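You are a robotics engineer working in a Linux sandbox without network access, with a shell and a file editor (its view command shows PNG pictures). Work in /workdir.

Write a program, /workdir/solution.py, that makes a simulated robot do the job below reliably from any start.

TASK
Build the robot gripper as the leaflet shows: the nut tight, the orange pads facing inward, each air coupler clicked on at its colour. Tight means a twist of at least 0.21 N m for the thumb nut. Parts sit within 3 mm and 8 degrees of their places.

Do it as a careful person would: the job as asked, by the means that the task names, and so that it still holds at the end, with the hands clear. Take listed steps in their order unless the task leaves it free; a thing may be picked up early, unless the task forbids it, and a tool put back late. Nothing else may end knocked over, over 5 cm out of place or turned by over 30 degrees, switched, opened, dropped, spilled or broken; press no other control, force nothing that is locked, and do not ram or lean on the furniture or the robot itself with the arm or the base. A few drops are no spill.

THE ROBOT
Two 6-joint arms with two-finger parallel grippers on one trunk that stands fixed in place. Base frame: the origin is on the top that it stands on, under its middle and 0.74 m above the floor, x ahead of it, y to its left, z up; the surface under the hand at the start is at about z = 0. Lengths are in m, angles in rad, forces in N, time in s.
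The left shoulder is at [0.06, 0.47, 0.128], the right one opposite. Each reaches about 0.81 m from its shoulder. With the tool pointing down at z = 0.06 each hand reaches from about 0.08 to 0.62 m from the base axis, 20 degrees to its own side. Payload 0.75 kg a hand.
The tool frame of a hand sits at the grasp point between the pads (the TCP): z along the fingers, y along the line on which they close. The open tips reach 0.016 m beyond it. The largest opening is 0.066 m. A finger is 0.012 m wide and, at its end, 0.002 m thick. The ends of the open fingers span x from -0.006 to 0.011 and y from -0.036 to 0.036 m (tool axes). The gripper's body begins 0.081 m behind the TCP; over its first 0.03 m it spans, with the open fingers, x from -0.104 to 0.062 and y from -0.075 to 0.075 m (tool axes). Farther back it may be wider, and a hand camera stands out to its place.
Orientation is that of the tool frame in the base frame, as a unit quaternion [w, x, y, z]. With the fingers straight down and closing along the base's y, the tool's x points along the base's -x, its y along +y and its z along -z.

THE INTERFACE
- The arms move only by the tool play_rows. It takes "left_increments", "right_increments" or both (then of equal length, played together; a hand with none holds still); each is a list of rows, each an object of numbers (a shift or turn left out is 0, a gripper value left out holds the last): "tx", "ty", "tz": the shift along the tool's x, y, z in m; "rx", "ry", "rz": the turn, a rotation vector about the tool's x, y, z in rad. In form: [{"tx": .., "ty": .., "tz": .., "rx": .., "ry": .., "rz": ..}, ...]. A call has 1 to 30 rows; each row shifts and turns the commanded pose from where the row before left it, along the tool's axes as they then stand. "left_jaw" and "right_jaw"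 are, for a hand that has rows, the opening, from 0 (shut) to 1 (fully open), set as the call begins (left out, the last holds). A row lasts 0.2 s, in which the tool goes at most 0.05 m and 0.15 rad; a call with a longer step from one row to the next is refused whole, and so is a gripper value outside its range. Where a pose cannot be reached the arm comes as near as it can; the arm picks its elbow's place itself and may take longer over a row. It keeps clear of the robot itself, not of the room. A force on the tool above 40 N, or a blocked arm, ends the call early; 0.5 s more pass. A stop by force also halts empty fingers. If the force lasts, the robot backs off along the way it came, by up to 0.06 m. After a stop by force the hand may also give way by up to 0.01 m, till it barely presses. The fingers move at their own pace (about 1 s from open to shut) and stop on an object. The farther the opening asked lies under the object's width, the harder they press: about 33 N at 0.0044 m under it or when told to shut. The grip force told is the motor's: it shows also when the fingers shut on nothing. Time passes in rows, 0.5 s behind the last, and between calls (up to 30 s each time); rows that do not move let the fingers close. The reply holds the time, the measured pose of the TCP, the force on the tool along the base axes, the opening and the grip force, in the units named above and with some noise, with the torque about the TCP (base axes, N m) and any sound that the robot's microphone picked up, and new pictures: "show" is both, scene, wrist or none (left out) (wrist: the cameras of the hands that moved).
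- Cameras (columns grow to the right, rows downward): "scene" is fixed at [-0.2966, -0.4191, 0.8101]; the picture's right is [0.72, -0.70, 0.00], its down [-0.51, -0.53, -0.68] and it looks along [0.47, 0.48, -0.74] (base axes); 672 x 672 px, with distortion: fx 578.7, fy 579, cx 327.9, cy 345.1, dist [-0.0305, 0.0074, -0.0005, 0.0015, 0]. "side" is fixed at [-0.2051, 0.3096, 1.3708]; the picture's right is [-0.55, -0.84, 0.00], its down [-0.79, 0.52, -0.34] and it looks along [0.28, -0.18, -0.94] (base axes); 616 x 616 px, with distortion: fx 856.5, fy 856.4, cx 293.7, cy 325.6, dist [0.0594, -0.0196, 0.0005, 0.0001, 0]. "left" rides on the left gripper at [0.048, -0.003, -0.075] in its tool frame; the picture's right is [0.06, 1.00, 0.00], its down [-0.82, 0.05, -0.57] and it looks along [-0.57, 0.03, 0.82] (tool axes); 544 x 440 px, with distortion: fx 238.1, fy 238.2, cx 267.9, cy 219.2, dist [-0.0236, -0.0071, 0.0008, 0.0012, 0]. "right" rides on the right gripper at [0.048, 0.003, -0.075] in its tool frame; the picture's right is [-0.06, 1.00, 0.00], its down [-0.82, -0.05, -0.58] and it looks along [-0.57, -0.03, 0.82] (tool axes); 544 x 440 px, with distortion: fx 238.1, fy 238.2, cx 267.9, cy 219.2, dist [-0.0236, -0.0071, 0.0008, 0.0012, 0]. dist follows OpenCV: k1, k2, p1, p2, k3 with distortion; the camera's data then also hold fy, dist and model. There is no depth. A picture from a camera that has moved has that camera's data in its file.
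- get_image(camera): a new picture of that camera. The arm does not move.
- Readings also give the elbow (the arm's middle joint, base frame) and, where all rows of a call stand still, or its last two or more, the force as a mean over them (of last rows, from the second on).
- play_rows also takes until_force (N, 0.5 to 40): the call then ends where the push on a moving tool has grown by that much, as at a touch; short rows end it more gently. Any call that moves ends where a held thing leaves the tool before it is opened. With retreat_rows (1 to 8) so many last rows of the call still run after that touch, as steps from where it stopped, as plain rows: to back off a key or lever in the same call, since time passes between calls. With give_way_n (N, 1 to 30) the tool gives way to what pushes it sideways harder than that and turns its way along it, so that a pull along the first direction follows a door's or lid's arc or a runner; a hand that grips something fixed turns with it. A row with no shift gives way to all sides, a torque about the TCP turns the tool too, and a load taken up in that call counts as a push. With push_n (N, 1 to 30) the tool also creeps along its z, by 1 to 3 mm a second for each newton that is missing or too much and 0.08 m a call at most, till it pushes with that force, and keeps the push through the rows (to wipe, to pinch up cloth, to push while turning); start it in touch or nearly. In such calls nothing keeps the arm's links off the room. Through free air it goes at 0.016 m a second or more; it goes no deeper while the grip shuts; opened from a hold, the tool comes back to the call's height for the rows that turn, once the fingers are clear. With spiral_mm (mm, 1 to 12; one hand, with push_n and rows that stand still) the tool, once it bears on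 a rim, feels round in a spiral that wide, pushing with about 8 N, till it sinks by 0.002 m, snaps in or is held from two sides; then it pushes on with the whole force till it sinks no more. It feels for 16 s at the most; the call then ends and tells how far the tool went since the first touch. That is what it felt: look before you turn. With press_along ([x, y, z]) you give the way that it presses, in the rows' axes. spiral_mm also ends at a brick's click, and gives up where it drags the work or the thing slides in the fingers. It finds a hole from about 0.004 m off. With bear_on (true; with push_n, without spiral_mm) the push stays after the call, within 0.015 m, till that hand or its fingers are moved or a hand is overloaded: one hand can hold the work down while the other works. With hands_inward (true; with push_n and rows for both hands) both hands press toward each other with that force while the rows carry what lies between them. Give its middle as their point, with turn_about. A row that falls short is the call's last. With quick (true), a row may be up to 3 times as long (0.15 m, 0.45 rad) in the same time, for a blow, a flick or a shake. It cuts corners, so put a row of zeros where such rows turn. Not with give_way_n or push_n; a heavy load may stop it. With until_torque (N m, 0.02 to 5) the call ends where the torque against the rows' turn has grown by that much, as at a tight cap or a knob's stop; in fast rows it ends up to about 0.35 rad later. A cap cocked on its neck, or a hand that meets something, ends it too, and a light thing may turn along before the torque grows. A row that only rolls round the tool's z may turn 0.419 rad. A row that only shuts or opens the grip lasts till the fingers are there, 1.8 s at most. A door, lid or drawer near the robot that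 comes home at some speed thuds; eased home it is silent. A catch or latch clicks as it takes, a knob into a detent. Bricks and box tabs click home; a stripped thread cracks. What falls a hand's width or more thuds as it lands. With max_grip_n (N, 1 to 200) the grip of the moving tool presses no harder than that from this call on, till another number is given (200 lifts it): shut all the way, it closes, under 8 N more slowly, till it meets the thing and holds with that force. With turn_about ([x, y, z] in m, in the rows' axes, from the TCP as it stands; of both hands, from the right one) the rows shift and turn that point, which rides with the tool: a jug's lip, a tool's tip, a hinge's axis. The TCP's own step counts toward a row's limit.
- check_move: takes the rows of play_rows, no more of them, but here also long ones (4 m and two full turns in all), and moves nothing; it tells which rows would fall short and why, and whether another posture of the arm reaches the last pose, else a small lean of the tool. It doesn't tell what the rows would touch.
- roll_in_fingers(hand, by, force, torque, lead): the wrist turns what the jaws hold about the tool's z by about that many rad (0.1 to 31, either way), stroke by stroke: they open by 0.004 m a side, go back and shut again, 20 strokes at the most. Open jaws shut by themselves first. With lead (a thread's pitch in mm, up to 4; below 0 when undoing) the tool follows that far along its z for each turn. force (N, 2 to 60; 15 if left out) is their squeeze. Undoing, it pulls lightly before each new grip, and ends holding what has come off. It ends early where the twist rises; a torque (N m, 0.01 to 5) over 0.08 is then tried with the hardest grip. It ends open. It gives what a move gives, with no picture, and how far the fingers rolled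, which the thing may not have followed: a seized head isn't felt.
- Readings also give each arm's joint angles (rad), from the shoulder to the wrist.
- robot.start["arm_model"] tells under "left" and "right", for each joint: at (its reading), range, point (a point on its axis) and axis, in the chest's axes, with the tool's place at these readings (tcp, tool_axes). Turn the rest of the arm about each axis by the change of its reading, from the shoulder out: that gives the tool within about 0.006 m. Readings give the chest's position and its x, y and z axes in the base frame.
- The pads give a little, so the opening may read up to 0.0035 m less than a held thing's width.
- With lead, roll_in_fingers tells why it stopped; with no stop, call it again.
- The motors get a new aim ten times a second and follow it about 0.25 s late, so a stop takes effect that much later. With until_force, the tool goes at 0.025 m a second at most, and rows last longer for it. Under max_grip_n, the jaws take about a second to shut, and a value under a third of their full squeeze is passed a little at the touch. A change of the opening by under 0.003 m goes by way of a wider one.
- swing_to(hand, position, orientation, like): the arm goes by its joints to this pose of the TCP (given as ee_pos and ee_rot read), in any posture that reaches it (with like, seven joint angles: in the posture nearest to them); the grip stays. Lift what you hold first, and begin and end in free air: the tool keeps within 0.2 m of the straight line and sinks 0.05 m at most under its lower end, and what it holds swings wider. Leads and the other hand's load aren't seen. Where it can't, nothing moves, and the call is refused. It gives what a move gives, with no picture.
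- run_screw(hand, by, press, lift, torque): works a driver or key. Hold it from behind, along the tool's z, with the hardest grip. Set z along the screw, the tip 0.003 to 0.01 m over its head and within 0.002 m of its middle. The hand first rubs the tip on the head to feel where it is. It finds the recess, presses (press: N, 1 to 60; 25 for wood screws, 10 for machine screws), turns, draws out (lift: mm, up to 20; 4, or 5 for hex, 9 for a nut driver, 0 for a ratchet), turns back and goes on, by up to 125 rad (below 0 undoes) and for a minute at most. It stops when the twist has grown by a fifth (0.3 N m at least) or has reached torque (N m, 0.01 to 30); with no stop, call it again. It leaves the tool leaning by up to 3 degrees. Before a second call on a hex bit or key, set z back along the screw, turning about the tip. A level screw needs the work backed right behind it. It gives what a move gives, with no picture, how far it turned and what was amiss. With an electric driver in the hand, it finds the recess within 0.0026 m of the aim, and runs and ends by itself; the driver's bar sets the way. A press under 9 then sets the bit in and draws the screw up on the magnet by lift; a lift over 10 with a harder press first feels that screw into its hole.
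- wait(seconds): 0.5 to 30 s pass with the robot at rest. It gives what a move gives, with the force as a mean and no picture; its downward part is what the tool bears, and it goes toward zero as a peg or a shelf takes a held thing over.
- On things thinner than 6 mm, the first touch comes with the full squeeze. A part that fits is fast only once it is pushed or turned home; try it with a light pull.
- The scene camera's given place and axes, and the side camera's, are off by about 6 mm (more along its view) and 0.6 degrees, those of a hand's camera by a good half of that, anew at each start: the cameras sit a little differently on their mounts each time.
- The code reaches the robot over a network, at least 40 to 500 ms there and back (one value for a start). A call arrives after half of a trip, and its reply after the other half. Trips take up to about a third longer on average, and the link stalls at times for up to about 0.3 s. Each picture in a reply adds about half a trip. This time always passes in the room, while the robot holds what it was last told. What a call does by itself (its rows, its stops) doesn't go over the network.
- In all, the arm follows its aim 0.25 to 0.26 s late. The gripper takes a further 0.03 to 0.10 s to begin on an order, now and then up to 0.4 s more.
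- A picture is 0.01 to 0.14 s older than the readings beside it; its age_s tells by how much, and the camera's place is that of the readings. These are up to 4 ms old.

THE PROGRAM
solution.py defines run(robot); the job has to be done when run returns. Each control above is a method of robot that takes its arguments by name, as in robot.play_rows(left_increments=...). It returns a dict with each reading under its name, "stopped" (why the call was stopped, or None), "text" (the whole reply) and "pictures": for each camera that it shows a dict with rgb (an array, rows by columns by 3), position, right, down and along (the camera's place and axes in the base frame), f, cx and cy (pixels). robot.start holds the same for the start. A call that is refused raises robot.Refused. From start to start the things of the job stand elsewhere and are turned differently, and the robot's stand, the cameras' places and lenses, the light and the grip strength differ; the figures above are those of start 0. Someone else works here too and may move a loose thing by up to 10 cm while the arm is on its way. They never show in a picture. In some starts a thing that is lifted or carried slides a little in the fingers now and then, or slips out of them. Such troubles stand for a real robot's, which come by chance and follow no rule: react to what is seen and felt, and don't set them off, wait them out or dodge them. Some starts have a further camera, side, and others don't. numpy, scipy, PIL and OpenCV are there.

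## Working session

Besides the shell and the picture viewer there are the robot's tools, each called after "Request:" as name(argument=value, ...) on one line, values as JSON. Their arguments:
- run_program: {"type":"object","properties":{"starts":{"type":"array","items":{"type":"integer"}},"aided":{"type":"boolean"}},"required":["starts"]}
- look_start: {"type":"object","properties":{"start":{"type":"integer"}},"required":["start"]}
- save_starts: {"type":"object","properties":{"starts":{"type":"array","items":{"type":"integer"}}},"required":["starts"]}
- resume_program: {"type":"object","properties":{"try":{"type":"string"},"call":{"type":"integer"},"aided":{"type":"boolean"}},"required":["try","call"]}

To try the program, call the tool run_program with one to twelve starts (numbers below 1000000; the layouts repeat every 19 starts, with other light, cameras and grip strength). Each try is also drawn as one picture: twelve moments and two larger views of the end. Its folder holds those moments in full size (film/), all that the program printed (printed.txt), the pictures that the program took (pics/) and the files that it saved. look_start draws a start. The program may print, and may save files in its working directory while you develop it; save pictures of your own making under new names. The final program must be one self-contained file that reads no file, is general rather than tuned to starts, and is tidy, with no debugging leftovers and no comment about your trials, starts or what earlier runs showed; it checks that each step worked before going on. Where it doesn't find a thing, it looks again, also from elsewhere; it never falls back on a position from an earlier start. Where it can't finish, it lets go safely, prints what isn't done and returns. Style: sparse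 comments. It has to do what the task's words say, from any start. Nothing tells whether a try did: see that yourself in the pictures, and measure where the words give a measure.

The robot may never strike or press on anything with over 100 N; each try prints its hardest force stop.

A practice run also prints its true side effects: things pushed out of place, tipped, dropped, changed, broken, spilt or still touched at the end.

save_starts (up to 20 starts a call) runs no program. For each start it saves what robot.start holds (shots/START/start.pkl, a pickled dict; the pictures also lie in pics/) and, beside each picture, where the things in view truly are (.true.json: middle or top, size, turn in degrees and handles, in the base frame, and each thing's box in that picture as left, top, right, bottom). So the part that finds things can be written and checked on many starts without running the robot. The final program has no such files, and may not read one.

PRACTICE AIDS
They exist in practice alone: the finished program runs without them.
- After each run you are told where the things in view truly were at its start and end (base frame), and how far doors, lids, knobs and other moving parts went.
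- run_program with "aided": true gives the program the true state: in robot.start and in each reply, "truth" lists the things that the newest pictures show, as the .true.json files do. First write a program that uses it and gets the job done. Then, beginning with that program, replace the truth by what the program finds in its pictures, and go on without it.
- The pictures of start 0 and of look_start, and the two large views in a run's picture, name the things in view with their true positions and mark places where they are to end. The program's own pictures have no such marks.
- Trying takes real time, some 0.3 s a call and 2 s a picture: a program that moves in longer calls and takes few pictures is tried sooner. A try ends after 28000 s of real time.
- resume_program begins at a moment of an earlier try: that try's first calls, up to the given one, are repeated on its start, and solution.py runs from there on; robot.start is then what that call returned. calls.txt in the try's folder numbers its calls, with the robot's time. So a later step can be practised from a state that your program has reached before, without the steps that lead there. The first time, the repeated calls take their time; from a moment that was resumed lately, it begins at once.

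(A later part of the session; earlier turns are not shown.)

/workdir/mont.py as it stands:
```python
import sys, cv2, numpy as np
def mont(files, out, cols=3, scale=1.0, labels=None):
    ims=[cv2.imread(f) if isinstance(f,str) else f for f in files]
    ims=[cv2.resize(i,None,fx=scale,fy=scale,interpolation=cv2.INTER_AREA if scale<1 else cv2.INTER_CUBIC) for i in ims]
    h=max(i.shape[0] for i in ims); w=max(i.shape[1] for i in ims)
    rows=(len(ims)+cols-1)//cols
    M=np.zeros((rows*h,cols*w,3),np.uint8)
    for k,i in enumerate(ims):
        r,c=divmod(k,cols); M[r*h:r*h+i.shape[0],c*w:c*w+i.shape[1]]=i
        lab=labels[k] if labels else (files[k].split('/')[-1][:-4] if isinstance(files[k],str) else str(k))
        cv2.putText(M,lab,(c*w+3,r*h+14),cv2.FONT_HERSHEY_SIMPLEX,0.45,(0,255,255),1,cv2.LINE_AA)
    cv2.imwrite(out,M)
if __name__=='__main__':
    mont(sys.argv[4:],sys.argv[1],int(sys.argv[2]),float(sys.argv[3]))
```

View /workdir/v/a.png

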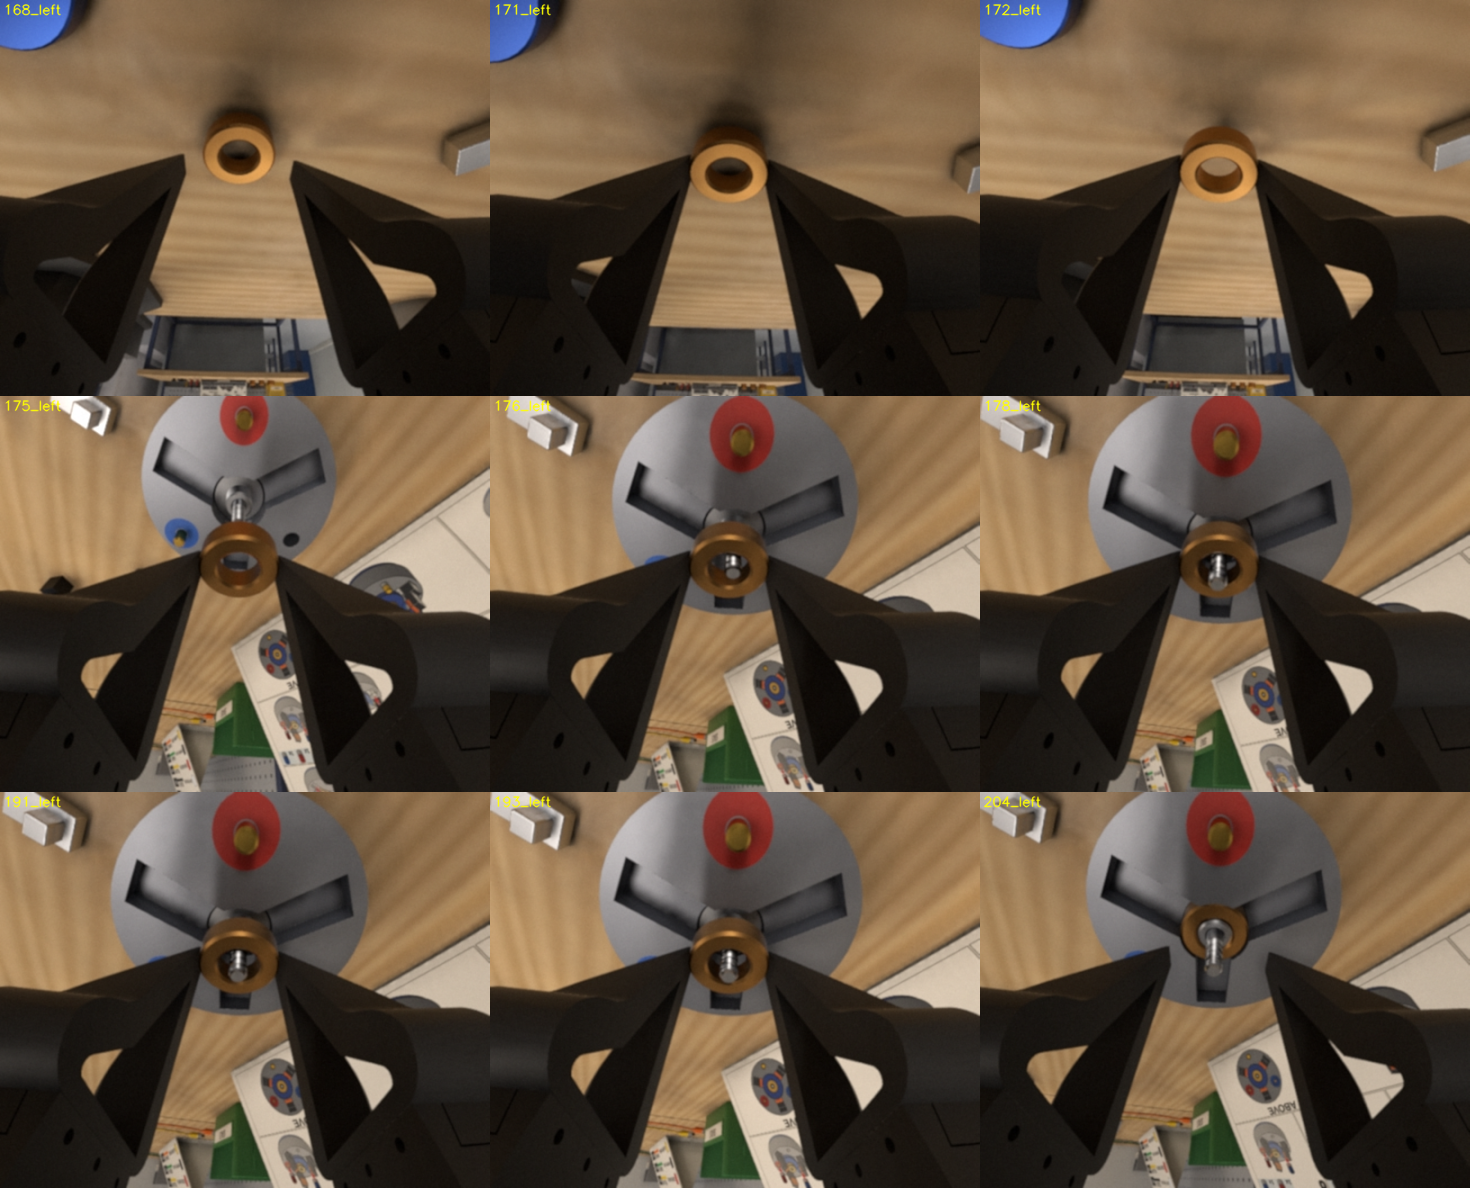

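```bash
cd /workdir; cat lib_job.py
```

```text
from lib_plan import *
from contextlib import suppress
PAD = np.array([2., 0, TIP - 4])
TIGHT = .21  # N m
# Where each hand looks from: x, y on its own side, and its forward lean in degrees.
LOOKOUTS = ((120, 310, 0), (110, 130, 0), (240, 130, 0), (370, 130, 0), (370, 130, 25), (370, 340, 25), (370, 340, 0),
            (240, 340, 0))


class Load:
    """A part in the fingers. Its hold is its pose in the tool frame."""

    def __init__(self, grasp, T):
        self.grasp, self.arm, self.kind, self.width = grasp, grasp.arm, grasp.kind, grasp.arm.opening
        off = untwist(pose(-PAD) @ inv(self.arm.tool) @ T @ inv(grasp.hold) @ pose(PAD))
        self.hold = self.anchor = about(PAD, off * [1, 0, 1, 0, 1, 0]) @ grasp.hold
        self.first, self.best = None, 0.

    def held(self):
        return self.arm.opening > self.width - 4

    def sight(self, view, start, sigmas, reaches):
        into = inv(self.arm.mount)
        x, _, share = fit(view, lambda v: into @ about(PAD, v) @ self.anchor, self.kind.shape, start, prior(*sigmas),
                          reaches)
        return share, about(PAD, x) @ self.anchor

    def watch(self, view, jolted):
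        """Follows the part if it has slid, and masks it out of the view."""
        def pixels(T):
            return view.project(carry(inv(self.arm.mount) @ T, self.kind.shape.corners[:, 0]))

        share, self.hold = self.sight(view, np.zeros(6), (1.2, .4, 1, .005, .012, .01), MEDIUM[1:])
        self.first = self.hold if self.first is None else self.first
        self.best = max(self.best, share)
        moved = norm(pixels(self.hold) - pixels(self.first), axis=1).mean()
        note('  held', share, 'px', moved, true_hold(self), self.arm.opening)
        if jolted or moved > 1.5 or share < .75 * self.best:
            found, hold = max((self.sight(view, [0, 0, dz, 0, ry, 0], (1.5, .4, 2.5, .005, .08, .01), MEDIUM)
                               for dz, ry in ((0, 0), (3, 0), (0, .12), (0, -.12))), key=lambda found: found[0])
            note('  slid?', found, (untwist(pose(-PAD) @ hold @ inv(self.anchor) @ pose(PAD)) * [1, 1, 1, 57.3, 57.3, 57.3]))
            if found > share + .05:
                self.first = self.anchor = self.hold = hold
        show(view, inv(self.arm.mount) @ self.hold, self.kind.shape)
        view.cover(carry(inv(self.arm.mount) @ self.hold, self.kind.shape.skin))


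class Job:
    def __init__(self, robot):
        self.sounds = []
        self.arms = [Arm(robot, side, self.sounds) for side in ('left', 'right')]
        self.scene = Scene(self.arms)
        self.active = self.load = self.unchecked = None
        self.turned, self.twist, self.tight = 0., 0., False

    def clicked(self):
        return any('click' in sound or 'snap' in sound for sound in self.sounds)

    def check_grip(self):
        if self.load and not self.load.held():
            raise Trouble('it slipped out of the fingers')

    def travel(self, arm, goal):
        if self.active not in (None, arm):
            self.park(self.active)
        self.active = arm
        load = self.load and carry(self.load.hold, self.load.kind.shape.corners[::12, 0])
        for q in route(arm, self.scene, goal, load):
            if np.abs(q - arm.q).max() > 0.01 or not arm.synced:
                arm.swing(q)
                self.check_grip()

    def park(self, arm):
        self.travel(arm, parked_pose(arm))
        self.active = None

    def look(self, jolted=False):
        view = self.active.look()
        self.check_grip()
        if self.load:
            self.load.watch(view, jolted)
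        return view

    def look_from(self, arm, T):
        """The view from a tool pose, or None if the hand can't get there."""
        T = drawn_in(arm, T, 0)
        with suppress(Trouble):
            if min(self.scene.gaps(T, FULL_OPENING)) > 15:
                self.travel(arm, T)
                return arm.look()
        return None

    def look_around(self, turn):
        """Each hand's pictures of its side of the table, with its camera turned outward by so many quarters."""
        pictures = []
        for arm in self.arms[::-1] if self.active is self.arms[1] else self.arms:
            arm.grip(FULL_OPENING)
            side = np.sign(arm.shoulder[1])
            for x, y, lean in LOOKOUTS:
                R = rot([0, -lean * DEG, 0]) @ rot(UP * side * turn * np.pi / 2) @ DOWN
                if self.look_from(arm, pose((x, y * side, 240), R)):
                    pictures.append((arm, arm.reply))
                    note('SURVEY', arm.side)
        return pictures

    def locate_body(self, views):
        T, share = max((find_body(view, self.scene.fitted, self.scene.fixtures()) for view in views),
                       key=lambda found: found[1], default=(None, 0))
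        note('BODY', share, T is not None and np.r_[T[:3, 3], yaw_of(T) / DEG])
        if share < .45:
            raise Trouble('the body is not in sight')
        self.scene.body = levelled(T, UP * TOP)

    def take_stock(self, views, near=None):
        """Lists the loose parts from the views: all of them, or those round a part that was known before."""
        def wanted(seed):
            return (seed[0] > 0 and (near is None or norm(seed - near.middle) < 70)
                    and all(norm(seed - part.middle) > 16 for part in sure))

        def credible(part):
            return part.score > 1.1 + .1 * sum(norm(T[:2, 3] - part.middle[:2]) < 45 for T in scene.mishaps)

        scene, sure = self.scene, []
        found = [] if near is None else [find_again(view, near) for view in views]
        kept = [] if near is None else [part for part in scene.loose if part is not near]
        for toppled in (False, True):
            for kind in dict.fromkeys(ORDER):
                if sum(part.kind is kind for part in sure) < len(scene.missing(kind)):
                    rests = kind.rests[1:] if toppled else kind.rests[:1]
                    found += spot(views, kind, rests, wanted, scene.assembly() + scene.fixtures())
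            scene.loose = []
            for part in sorted(found, key=lambda part: -part.score) + kept:
                if (credible(part) and not any(map(part.overlaps, scene.loose))
                        and sum(other.kind is part.kind for other in scene.loose) < len(scene.missing(part.kind))):
                    scene.loose.append(part)
            sure = [part for part in scene.loose if part.score > 1.45]
        note('STOCK', len(views), len(sure), stock(self, near and near.middle))

    def survey(self, kind):
        """Looks over the table; while a part of this kind is not accounted for, at the assembly and from more sides."""
        scene, views, perched = self.scene, [], None
        for turn, enough in ((0, .85), (1, .7), (-1, .6), (2, .5)):
            views += [arm.view(reply) for arm, reply in self.look_around(turn)]
            try:
                self.locate_body(views)
                self.take_stock(views)
                if not scene.lacks(kind):
                    return
                perched = perched or self.search_assembly(kind)
            except Trouble:
                continue
            seat = scene.seat_under(perched)
            if seat is not None and perched.score > enough - .3:
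                return self.enlist(Part(kind, seat))
            if perched.score > enough:
                return scene.loose.append(perched)

    def search_assembly(self, kind):
        scene = self.scene
        views = [self.look_from(arm, raised(T, 25)) for arm in self.arms for T in self.body_views(arm)]
        views = [view for view in views if view]
        if len(views) < 2:
            raise Trouble('the body is not in sight')
        self.track_body(views[0], np.eye(4), COARSE)
        part = find_perched(views, kind, scene.solids(), [scene.body @ seat for seat in scene.missing(kind)])
        note('PERCHED', kind.name, part.score, part.middle, part.T[2, :3], all_truth(self, kind))
        note('FITTED', len(views), [(p.kind.name, p.T.round(3).tolist()) for p in scene.fitted], scene.body.round(4).tolist())
        return part

    def enlist(self, part):
        self.scene.fitted.append(part)
        self.unchecked = part

    def body_views(self, arm):
        """Tool poses, far apart by the joints, from which the camera sees the body."""
        centre, options = self.scene.body[:3, 3] + UP * TOP, []
        out = centre - arm.shoulder
        facing = rot(UP * np.arctan2(out[1], out[0]))
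        for lean, side, roll in product((-10, 5, 20, 35), (-15, 0, 15), (-130, -65, 0, 65, 130)):
            R = facing @ rot([side * DEG, -lean * DEG, 0]) @ rot(UP * roll * DEG) @ DOWN
            T = pose(centre - R @ [10, 0, 95], R)
            q = arm.solve(T) if arm.stretch(T) < 0.97 else None
            if q is not None and arm.room(q) > 0.2 and min(self.scene.gaps(T, FULL_OPENING)) > 35:
                options.append((np.r_[q[:3] * 2, R[:, 2] * 3, q[5] * .5], T))
        if not options:
            return []
        middle = np.mean([key for key, _ in options], 0)
        chosen = [min(options, key=lambda o: norm(o[0] - middle))]
        while len(chosen) < min(6, len(options)):
            chosen.append(max(options, key=lambda o: min(norm(o[0] - key) for key, _ in chosen)))
        return [raised(chosen[0][1], 30)] + [T for _, T in sorted(chosen[1:], key=lambda o: o[0][-1])]

    def calibrate(self):
        scene, known = self.scene, Calibration(self.arms, self.scene.body)
        for arm in self.arms[::-1]:
            for i, T in enumerate(self.body_views(arm)):
                view = self.look_from(arm, T)
                if view:
                    known.of_fingers += sight_fingers(arm, view) if i < 3 else []
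                    known.of_body += (sight_body(arm, view, scene.body)
                                      or sight_body(arm, view, find_body(view, [], scene.fixtures())[0]))
                    scene.body = known.solve() if known.of_body else scene.body
        note('CAL', repr(known.z.round(4).tolist()))
        note('calibrated', len(known.of_body), known.error, scene.body[:2, 3])
        if len(known.of_body) < 6 or known.error > 1.5:
            raise Trouble('the sightings of the body do not agree')

    def prepare(self):
        """Learns the table's layout and the arms' errors."""
        for turn in (0, -1, 0, 1):
            try:
                for arm in self.arms:
                    self.park(arm)
                pictures = self.look_around(turn)
                views = [arm.view(reply) for arm, reply in pictures]
                self.scene.table = self.scene.table or Table(views)
                self.locate_body(views)
                self.calibrate()
            except Trouble as trouble:
                note('TROUBLE preparing', trouble)
                continue
            views = [arm.view(reply) for arm, reply in pictures]
            self.scene.table = Table(views)
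            return self.take_stock(views)
        raise Trouble('the body could not be made out')

    def choose(self, kind):
        parts = [part for part in self.scene.loose if part.kind is kind]
        parts = [part for part in parts if part.perched] or parts
        if not parts:
            raise Trouble('it is not in sight')
        for planner, among in ((plan_fit, [part for part in parts if part.upright]), (plan_shift, parts)):
            plans = [planner(self.arms, self.scene, part) for part in among]
            plan = min(plans, key=lambda plan: plan.cost, default=Plan())
            if plan.grasp:
                return plan
        raise Trouble('no hand can get at it')

    def pick(self, plan):
        scene, grasp, old = self.scene, plan.grasp, plan.part
        arm, kind = grasp.arm, grasp.kind
        arm.grip(grasp.opening)
        self.travel(arm, grasp.hover(plan.start))
        if not old.perched:
            self.take_stock([arm.look()], old)
        near = [part for part in scene.loose if part.kind is kind and norm(part.middle - old.middle) < 70]
        if not near:
            raise Trouble('it is no longer there')
        part = min(near, key=lambda part: norm(part.middle - old.middle))
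        T = min(spins(kind, part.T), key=lambda T: norm(T[:3, :3] - plan.start[:3, :3]))
        if (norm(part.middle - old.middle) > 15 or norm(T[:3, :3] - plan.start[:3, :3]) > .5
                or grasp.pick_strain(scene, part, T) == np.inf):
            return False
        arm.line(grasp.poised(T), 8, show='wrist')
        still = kind.round and abs(T[2, 2]) > .95
        sigmas = (2, 2, 1, .04, .04, .04) if part.perched else (4, 4, .7, .003, .003, .003 if still else .1)
        S, share = refit(arm.look(), T, kind.shape, carry(T, kind.waist), sigmas, MEDIUM, scene.solids(part))
        note('  seen', part.score, part.middle - old.middle, share, untwist(inv(T) @ S))
        if share < 0.35:
            raise Trouble('it is no longer there')
        goal = S @ inv(grasp.hold)
        arm.line(goal, 8)
        arm.line_up(PAD, carry(goal, PAD), 0, 0.8)
        arm.relax()
        arm.grip(0, show='wrist')
        note('  grip', arm.opening, untwist(inv(goal) @ arm.tool)[:3])
        if not grasp.width - 4.5 < arm.opening < grasp.width + 2:
            raise Trouble('the grasp missed')
        scene.loose.remove(part)
        self.sounds.clear()
        self.load = Load(grasp.square(), S)
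        self.look()
        arm.line(raised(arm.tool, 20), 8, show='wrist')
        self.look()
        return True

    def set_down(self, T):
        load, arm = self.load, self.active
        self.travel(arm, raised(T, 40) @ inv(load.hold))
        self.look()
        tool = T @ inv(load.hold)
        arm.line(raised(tool, 6), 8)
        arm.line_up(PAD, carry(tool, PAD), 4, 1.5)
        arm.dip(PAD, 8)
        self.check_grip()
        arm.relax()
        self.load = None
        arm.grip(load.grasp.opening)
        arm.line(load.grasp.poised(T), 8)
        arm.line(load.grasp.hover(T), 8, show='wrist')
        self.take_stock([arm.look()], Part(load.kind, T))

    def track_body(self, view, seat, reaches=MEDIUM):
        """Keeps the body's pose true to the view, above all at a seat. Returns how far that seat has moved."""
        scene, pivot = self.scene, np.r_[seat[:2, 3], TOP]
        before = carry(scene.body, pivot)
        for search in (False, True):
            if search:
                self.locate_body([view])
            T, share = refit(view, scene.body, BODY, carry(scene.body, pivot), (3, 3, 1, .003, .003, .03), reaches,
                             scene.assembly()[1:])
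            note('  body', share, carry(T, pivot) - before)
            if share > 0.5:
                scene.body = levelled(T, pivot)
                return norm(carry(scene.body, pivot) - before)
        raise Trouble('the body is not in sight')

    def over(self, seat, height):
        """The tool pose that has the load in line with the seat, its foot at that height."""
        return self.scene.body @ raised(seat, height - seat[2, 3]) @ inv(self.load.hold)

    def foot(self):
        return (self.active.tool @ self.load.hold)[2, 3]

    def enter(self, seat):
        """Brings the load over its seat and sets it a little way in."""
        arm, gate = self.active, self.load.kind.gate
        for _ in range(3):
            self.travel(arm, self.over(seat, self.scene.top() + 14))
            if self.track_body(self.look(), seat, COARSE[1:]) < 6:
                break
        if self.load.grasp.seat_strain(self.scene, seat) == np.inf:
            raise Trouble('this hand cannot reach the seat')
        for attempt in range(3):
            for height in [gate + 15] * int(self.foot() > gate + 25) + [gate + 6]:
                arm.line(self.over(seat, height), 5, show='wrist')
                self.track_body(self.look(), seat)
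            point = self.load.hold[:3, 3]
            arm.line_up(point, carry(self.over(seat, gate), point), 4, 0.35)
            note(' hover', error(self, seat))
            arm.dip(point, self.foot() - gate + 7)
            note(' dip', self.foot() - gate, error(self, seat))
            self.check_grip()
            if self.foot() > gate - 2.5 and attempt:
                arm.feel()
                note(' spiral', self.foot() - gate, error(self, seat))
            if self.foot() < gate - 2.5:
                return
            arm.line(self.over(seat, gate + 10), 4, show='wrist')
            self.track_body(self.look(jolted=True), seat, COARSE[1:])
        raise Trouble('it does not go in')

    def push(self, seat):
        """Takes the load the rest of the way down."""
        arm, kind = self.active, self.load.kind
        floor, stalls = seat[2, 3] + kind.short, 0
        while self.foot() > floor + (1.5 if stalls == 0 else 4) and stalls < 3:
            if stalls:
                arm.feel()
                note(' spiral', error(self, seat))
            before = self.foot()
            arm.line(self.over(seat, max(before - 9, floor - 4)), 2.5, touching=True)
            note(' push', error(self, seat), arm.reply.get('heard'))
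            self.check_grip()
            stalls += before - self.foot() < 1.5
        for depth in (7, 11, 15) if kind in COUPLERS else (7,) if kind is PISTON else ():
            if not self.clicked():
                arm.line(self.over(seat, floor - depth), 2, touching=True)
                note(' more', error(self, seat), arm.reply.get('heard'))

    def clear_out(self, part):
        arm = self.active
        top = max(TOP, part.T[2, 3] + part.kind.short + part.kind.shape.height)
        arm.line(raised(arm.tool, top + 12 - carry(arm.tool, UP * TIP)[2]), 5)
        arm.grip(45, show='wrist')

    def inspect(self, part):
        """How far a fitted part stands above its seat; infinite if it doesn't show there."""
        scene, view = self.scene, self.look()
        self.track_body(view, part.T)
        T = scene.body @ part.T
        others = [(S, shape) for S, shape in scene.assembly() if norm(S - T) > 1]
        S, share = max((refit(view, raised(T, h), part.kind.shape, T[:3, 3], (.6, .6, 4, .02, .02, .01), MEDIUM, others)
                        for h in (0, 7)), key=lambda found: found[1] - .015 * abs(found[0][2, 3] - T[2, 3]))
        note(' DONE', share, untwist(inv(T) @ S)[:3], truth_of(self.active.reply, part))
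        return S[2, 3] - T[2, 3] if share > .3 else np.inf

    def press(self, part, proud):
        """Presses a part home with the fingertips. Returns how far it stays above its seat."""
        arm, kind = self.active, part.kind
        top = carry(self.scene.body @ part.T, np.r_[kind.waist[:2], kind.shape.height])
        tip = np.array([2., 0, TIP])
        arm.grip(max(0, kind.widths[0] - 7.5))
        arm.line_up(tip, top, proud + 5, .5)
        arm.dip(tip, proud + 5 + (14 if kind in COUPLERS else 8))
        proud = carry(arm.tool, tip)[2] - top[2]
        note(' press', carry(arm.tool, tip) - top, arm.reply.get('heard'))
        self.clear_out(part)
        return proud

    def confirm(self, felt=np.inf):
        """Makes sure that the newest part is home, and presses it if sight, touch or hearing leave a doubt."""
        def fast():
            return part.kind not in COUPLERS or self.clicked()

        part, home = self.unchecked, True
        seen = self.inspect(part)
        if part.kind is not NUT and not (seen < 3 and felt < 2 and fast()):
            note('DOUBT', felt, seen, self.clicked())
            proud = self.press(part, np.clip(max(seen, felt), 0, 13))
            home = fast() and proud > -3.5 and (proud < 3.5 or self.inspect(part) < 3)
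        self.unchecked = None
        if not home:
            self.scene.fitted.remove(part)
            raise Trouble('it is not home')

    def insert(self, seat):
        arm, load = self.active, self.load
        self.enter(seat)
        self.push(seat)
        felt = self.foot() - seat[2, 3] - load.kind.short
        arm.relax()
        self.load = None
        self.enlist(Part(load.kind, seat))
        arm.grip(load.width + (3.5 if load.kind is PISTON else 6))
        self.clear_out(self.unchecked)
        self.confirm(felt)

    def go_over(self, part, leans):
        """Brings the handier hand over a fitted part. Returns its seat, turned to suit that hand."""
        def cost(option):
            grasp, seat = option
            return grasp.seat_strain(scene, seat) + abs(grasp.lean) * 8 - (grasp.arm is self.active) * .5

        scene, kind = self.scene, part.kind
        grasps = [Grasp(arm, kind, handle, lean)
                  for arm, handle, lean in product(self.arms, kind.upright_handles, leans)]
        grasp, seat = min(product(grasps, spins(kind, part.T)[::3]), key=cost)
        grasp.arm.grip(grasp.width + 10)
        self.travel(grasp.arm, scene.body @ raised(seat, kind.short + 40) @ inv(grasp.hold))
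        self.track_body(self.look(), seat, COARSE[1:])
        return seat

    def snug(self, idle):
        """Turns the nut on in small steps. Returns the greatest twist that it took."""
        arm, twists, start = self.active, [0.], self.active.tool[:2, 3]
        while len(twists) < 14 and arm.room(arm.q) > .06 and norm(arm.tool[:2, 3] - start) < 1.5:
            arm.roll(.035, .02)
            twists.append(arm.roll_torque() - idle)
            if np.mean(twists[-2:]) > TIGHT + .07:
                break
        note(' snug', np.array(twists), idle, arm.reply.get('heard'))
        return max(np.convolve(twists, [.5, .5]))

    def tighten(self, kind):
        """Runs the nut down stroke by stroke, then turns it on until it has taken enough twist."""
        scene, nut, pad, idle, twists = self.scene, self.scene.fitted[-1], UP * (TIP - 4.5), [.04], []
        seat = self.go_over(nut, [0])
        arm = self.active
        for _ in range(13):
            waist = carry(seat, kind.waist) + UP * max(0, kind.short - self.turned * PITCH / (2 * np.pi))
            arm.roll(-2.85 - arm.rolled(), .41)
            plumb = rot(np.cross(UP, arm.tool[:3, 2])) @ arm.tool[:3, :3]
            arm.line(pose(carry(scene.body, waist), plumb) @ pose(-pad), 6, show='wrist')
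            self.track_body(self.look(), seat)
            arm.line_up(pad, carry(scene.body, waist), 0, .55)
            arm.relax()
            arm.grip(0)
            if not kind.widths[0] - 4.5 < arm.opening < kind.widths[0] + 2:
                raise Trouble('the nut is not between the fingers')
            arm.dip(pad, 2)
            start = arm.rolled()
            arm.roll(5.5, .2, until_torque=.14)
            self.turned += arm.rolled() - start
            note(' stroke', self.turned, arm.roll_torque(), arm.reply['stopped'] and arm.reply['stopped'][:50], arm.opening)
            if not arm.reply['stopped']:
                idle.append(arm.roll_torque())
            elif self.turned > 25:
                twists.append(self.snug(np.median(idle)))
                self.twist = max(twists)
                self.tight = self.twist > TIGHT + (.06, .02, 0)[min(len(twists), 3) - 1]
            arm.relax()
            arm.grip(38)
            if self.tight:
                break
        self.clear_out(nut)
        note('NUT', self.inspect(nut))
        if not self.tight:
            raise Trouble('the nut does not come tight')
        return True

    def recover(self):
        """Gets the hand up and free; what it still holds goes back on the table."""
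        arm, load = self.active, self.load
        if arm is None:
            return
        if load:
            arm.grip(0)
        if not load or not load.held():
            self.load = None
            arm.grip(min(FULL_OPENING, arm.opening + 8))
        low = self.foot() if self.load else carry(arm.tool, UP * TIP)[2]
        if low < 70:
            arm.line(raised(arm.tool, min(45, 85 - low)), 6)
        if self.load:
            self.check_grip()
            for rest in load.kind.rests:
                _, T = load.grasp.place(self.scene, rest)
                if T is not None:
                    return self.set_down(T)
            raise Trouble('there is no place to put it')

    def persist(self, kind, step):
        """Tries a step until it reports being done, with a new look round after each trouble."""
        troubles, fresh, self.scene.mishaps = 0, True, []
        for _ in range(20):
            try:
                if not fresh:
                    self.recover()
                    self.survey(kind)
                    fresh = True
                if step(kind):
                    return
            except Trouble as trouble:
                note('TROUBLE', trouble, self.active and self.active.reply['stopped'])
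                troubles, fresh = troubles + 1, False
                if troubles > 7:
                    raise
                self.scene.mishaps += [self.active.tool] if self.active else []
        raise Trouble('it keeps going wrong')

    def fit_one(self, kind):
        if self.unchecked:
            self.go_over(self.unchecked, LEANS)
            self.clear_out(self.unchecked)
            self.confirm()
            return True
        plan = self.choose(kind)
        note('PART', kind.name, plan.grasp.arm.side, plan.cost, plan.grasp.lean / DEG, plan.seat is None and plan.place[:3, 2:].T, plan.grasp.arm.reply['time_s'])
        if self.pick(plan):
            if plan.seat is None:
                self.set_down(plan.place)
            else:
                self.insert(plan.seat)
                return True
        return False

    def work(self):
        self.prepare()
        for kind in ORDER:
            self.persist(kind, self.fit_one)
            if kind is NUT:
                self.persist(kind, self.tighten)

    def finish(self):
        """Puts down what is still held and takes the hand clear."""
        for _ in range(3):
            with suppress(Trouble):
                self.recover()
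            with suppress(Trouble):
                if self.active:
                    self.travel(self.active, parked_pose(self.active))
                if not self.load:
                    return

    def left_undone(self):
        undone = [kind.name for kind in dict.fromkeys(ORDER) for _ in self.scene.missing(kind)]
        undone += ['checking the ' + self.unchecked.kind.name] if self.unchecked else []
        return undone + ([] if self.tight else ['tightening the nut'])
```

```bash
cd /workdir; cd runs/017_start44/pics; python3 ../../../mont.py /workdir/v/a.png 3 0.9 000_scene.png 077_left.png 081_left.png 082_left.png 087_left.png 088_left.png 095_left.png 097_left.png 100_left.png; sed -n 76,100p ../calls.txt; ls ..; ls ../film
```

```text
76 148.9 s play_rows
77 150.5 s swing_to
78 151.3 s play_rows
79 152.9 s swing_to
80 153.8 s play_rows
81 155.2 s swing_to
82 156.1 s play_rows
83 157.5 s swing_to
84 158.4 s play_rows
85 159.8 s swing_to
86 160.7 s play_rows
87 162.2 s swing_to
88 163.1 s play_rows
89 164.6 s swing_to
90 165.4 s play_rows
91 166.8 s swing_to
92 167.7 s play_rows
93 168.7 s play_rows
94 170.1 s swing_to
95 172.1 s swing_to
96 173.0 s play_rows
97 174.6 s swing_to
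98 175.4 s play_rows
99 176.8 s swing_to
100 177.6 s play_rows
calls.txt
film
film.png
pics
printed.txt
solution.py
00_0s.png
01_35s.png
02_107s.png
03_175s.png
04_325s.png
05_511s.png
06_801s.png
07_1208s.png
08_1484s.png
09_1758s.png
10_2198s.png
11_2557s.png
```

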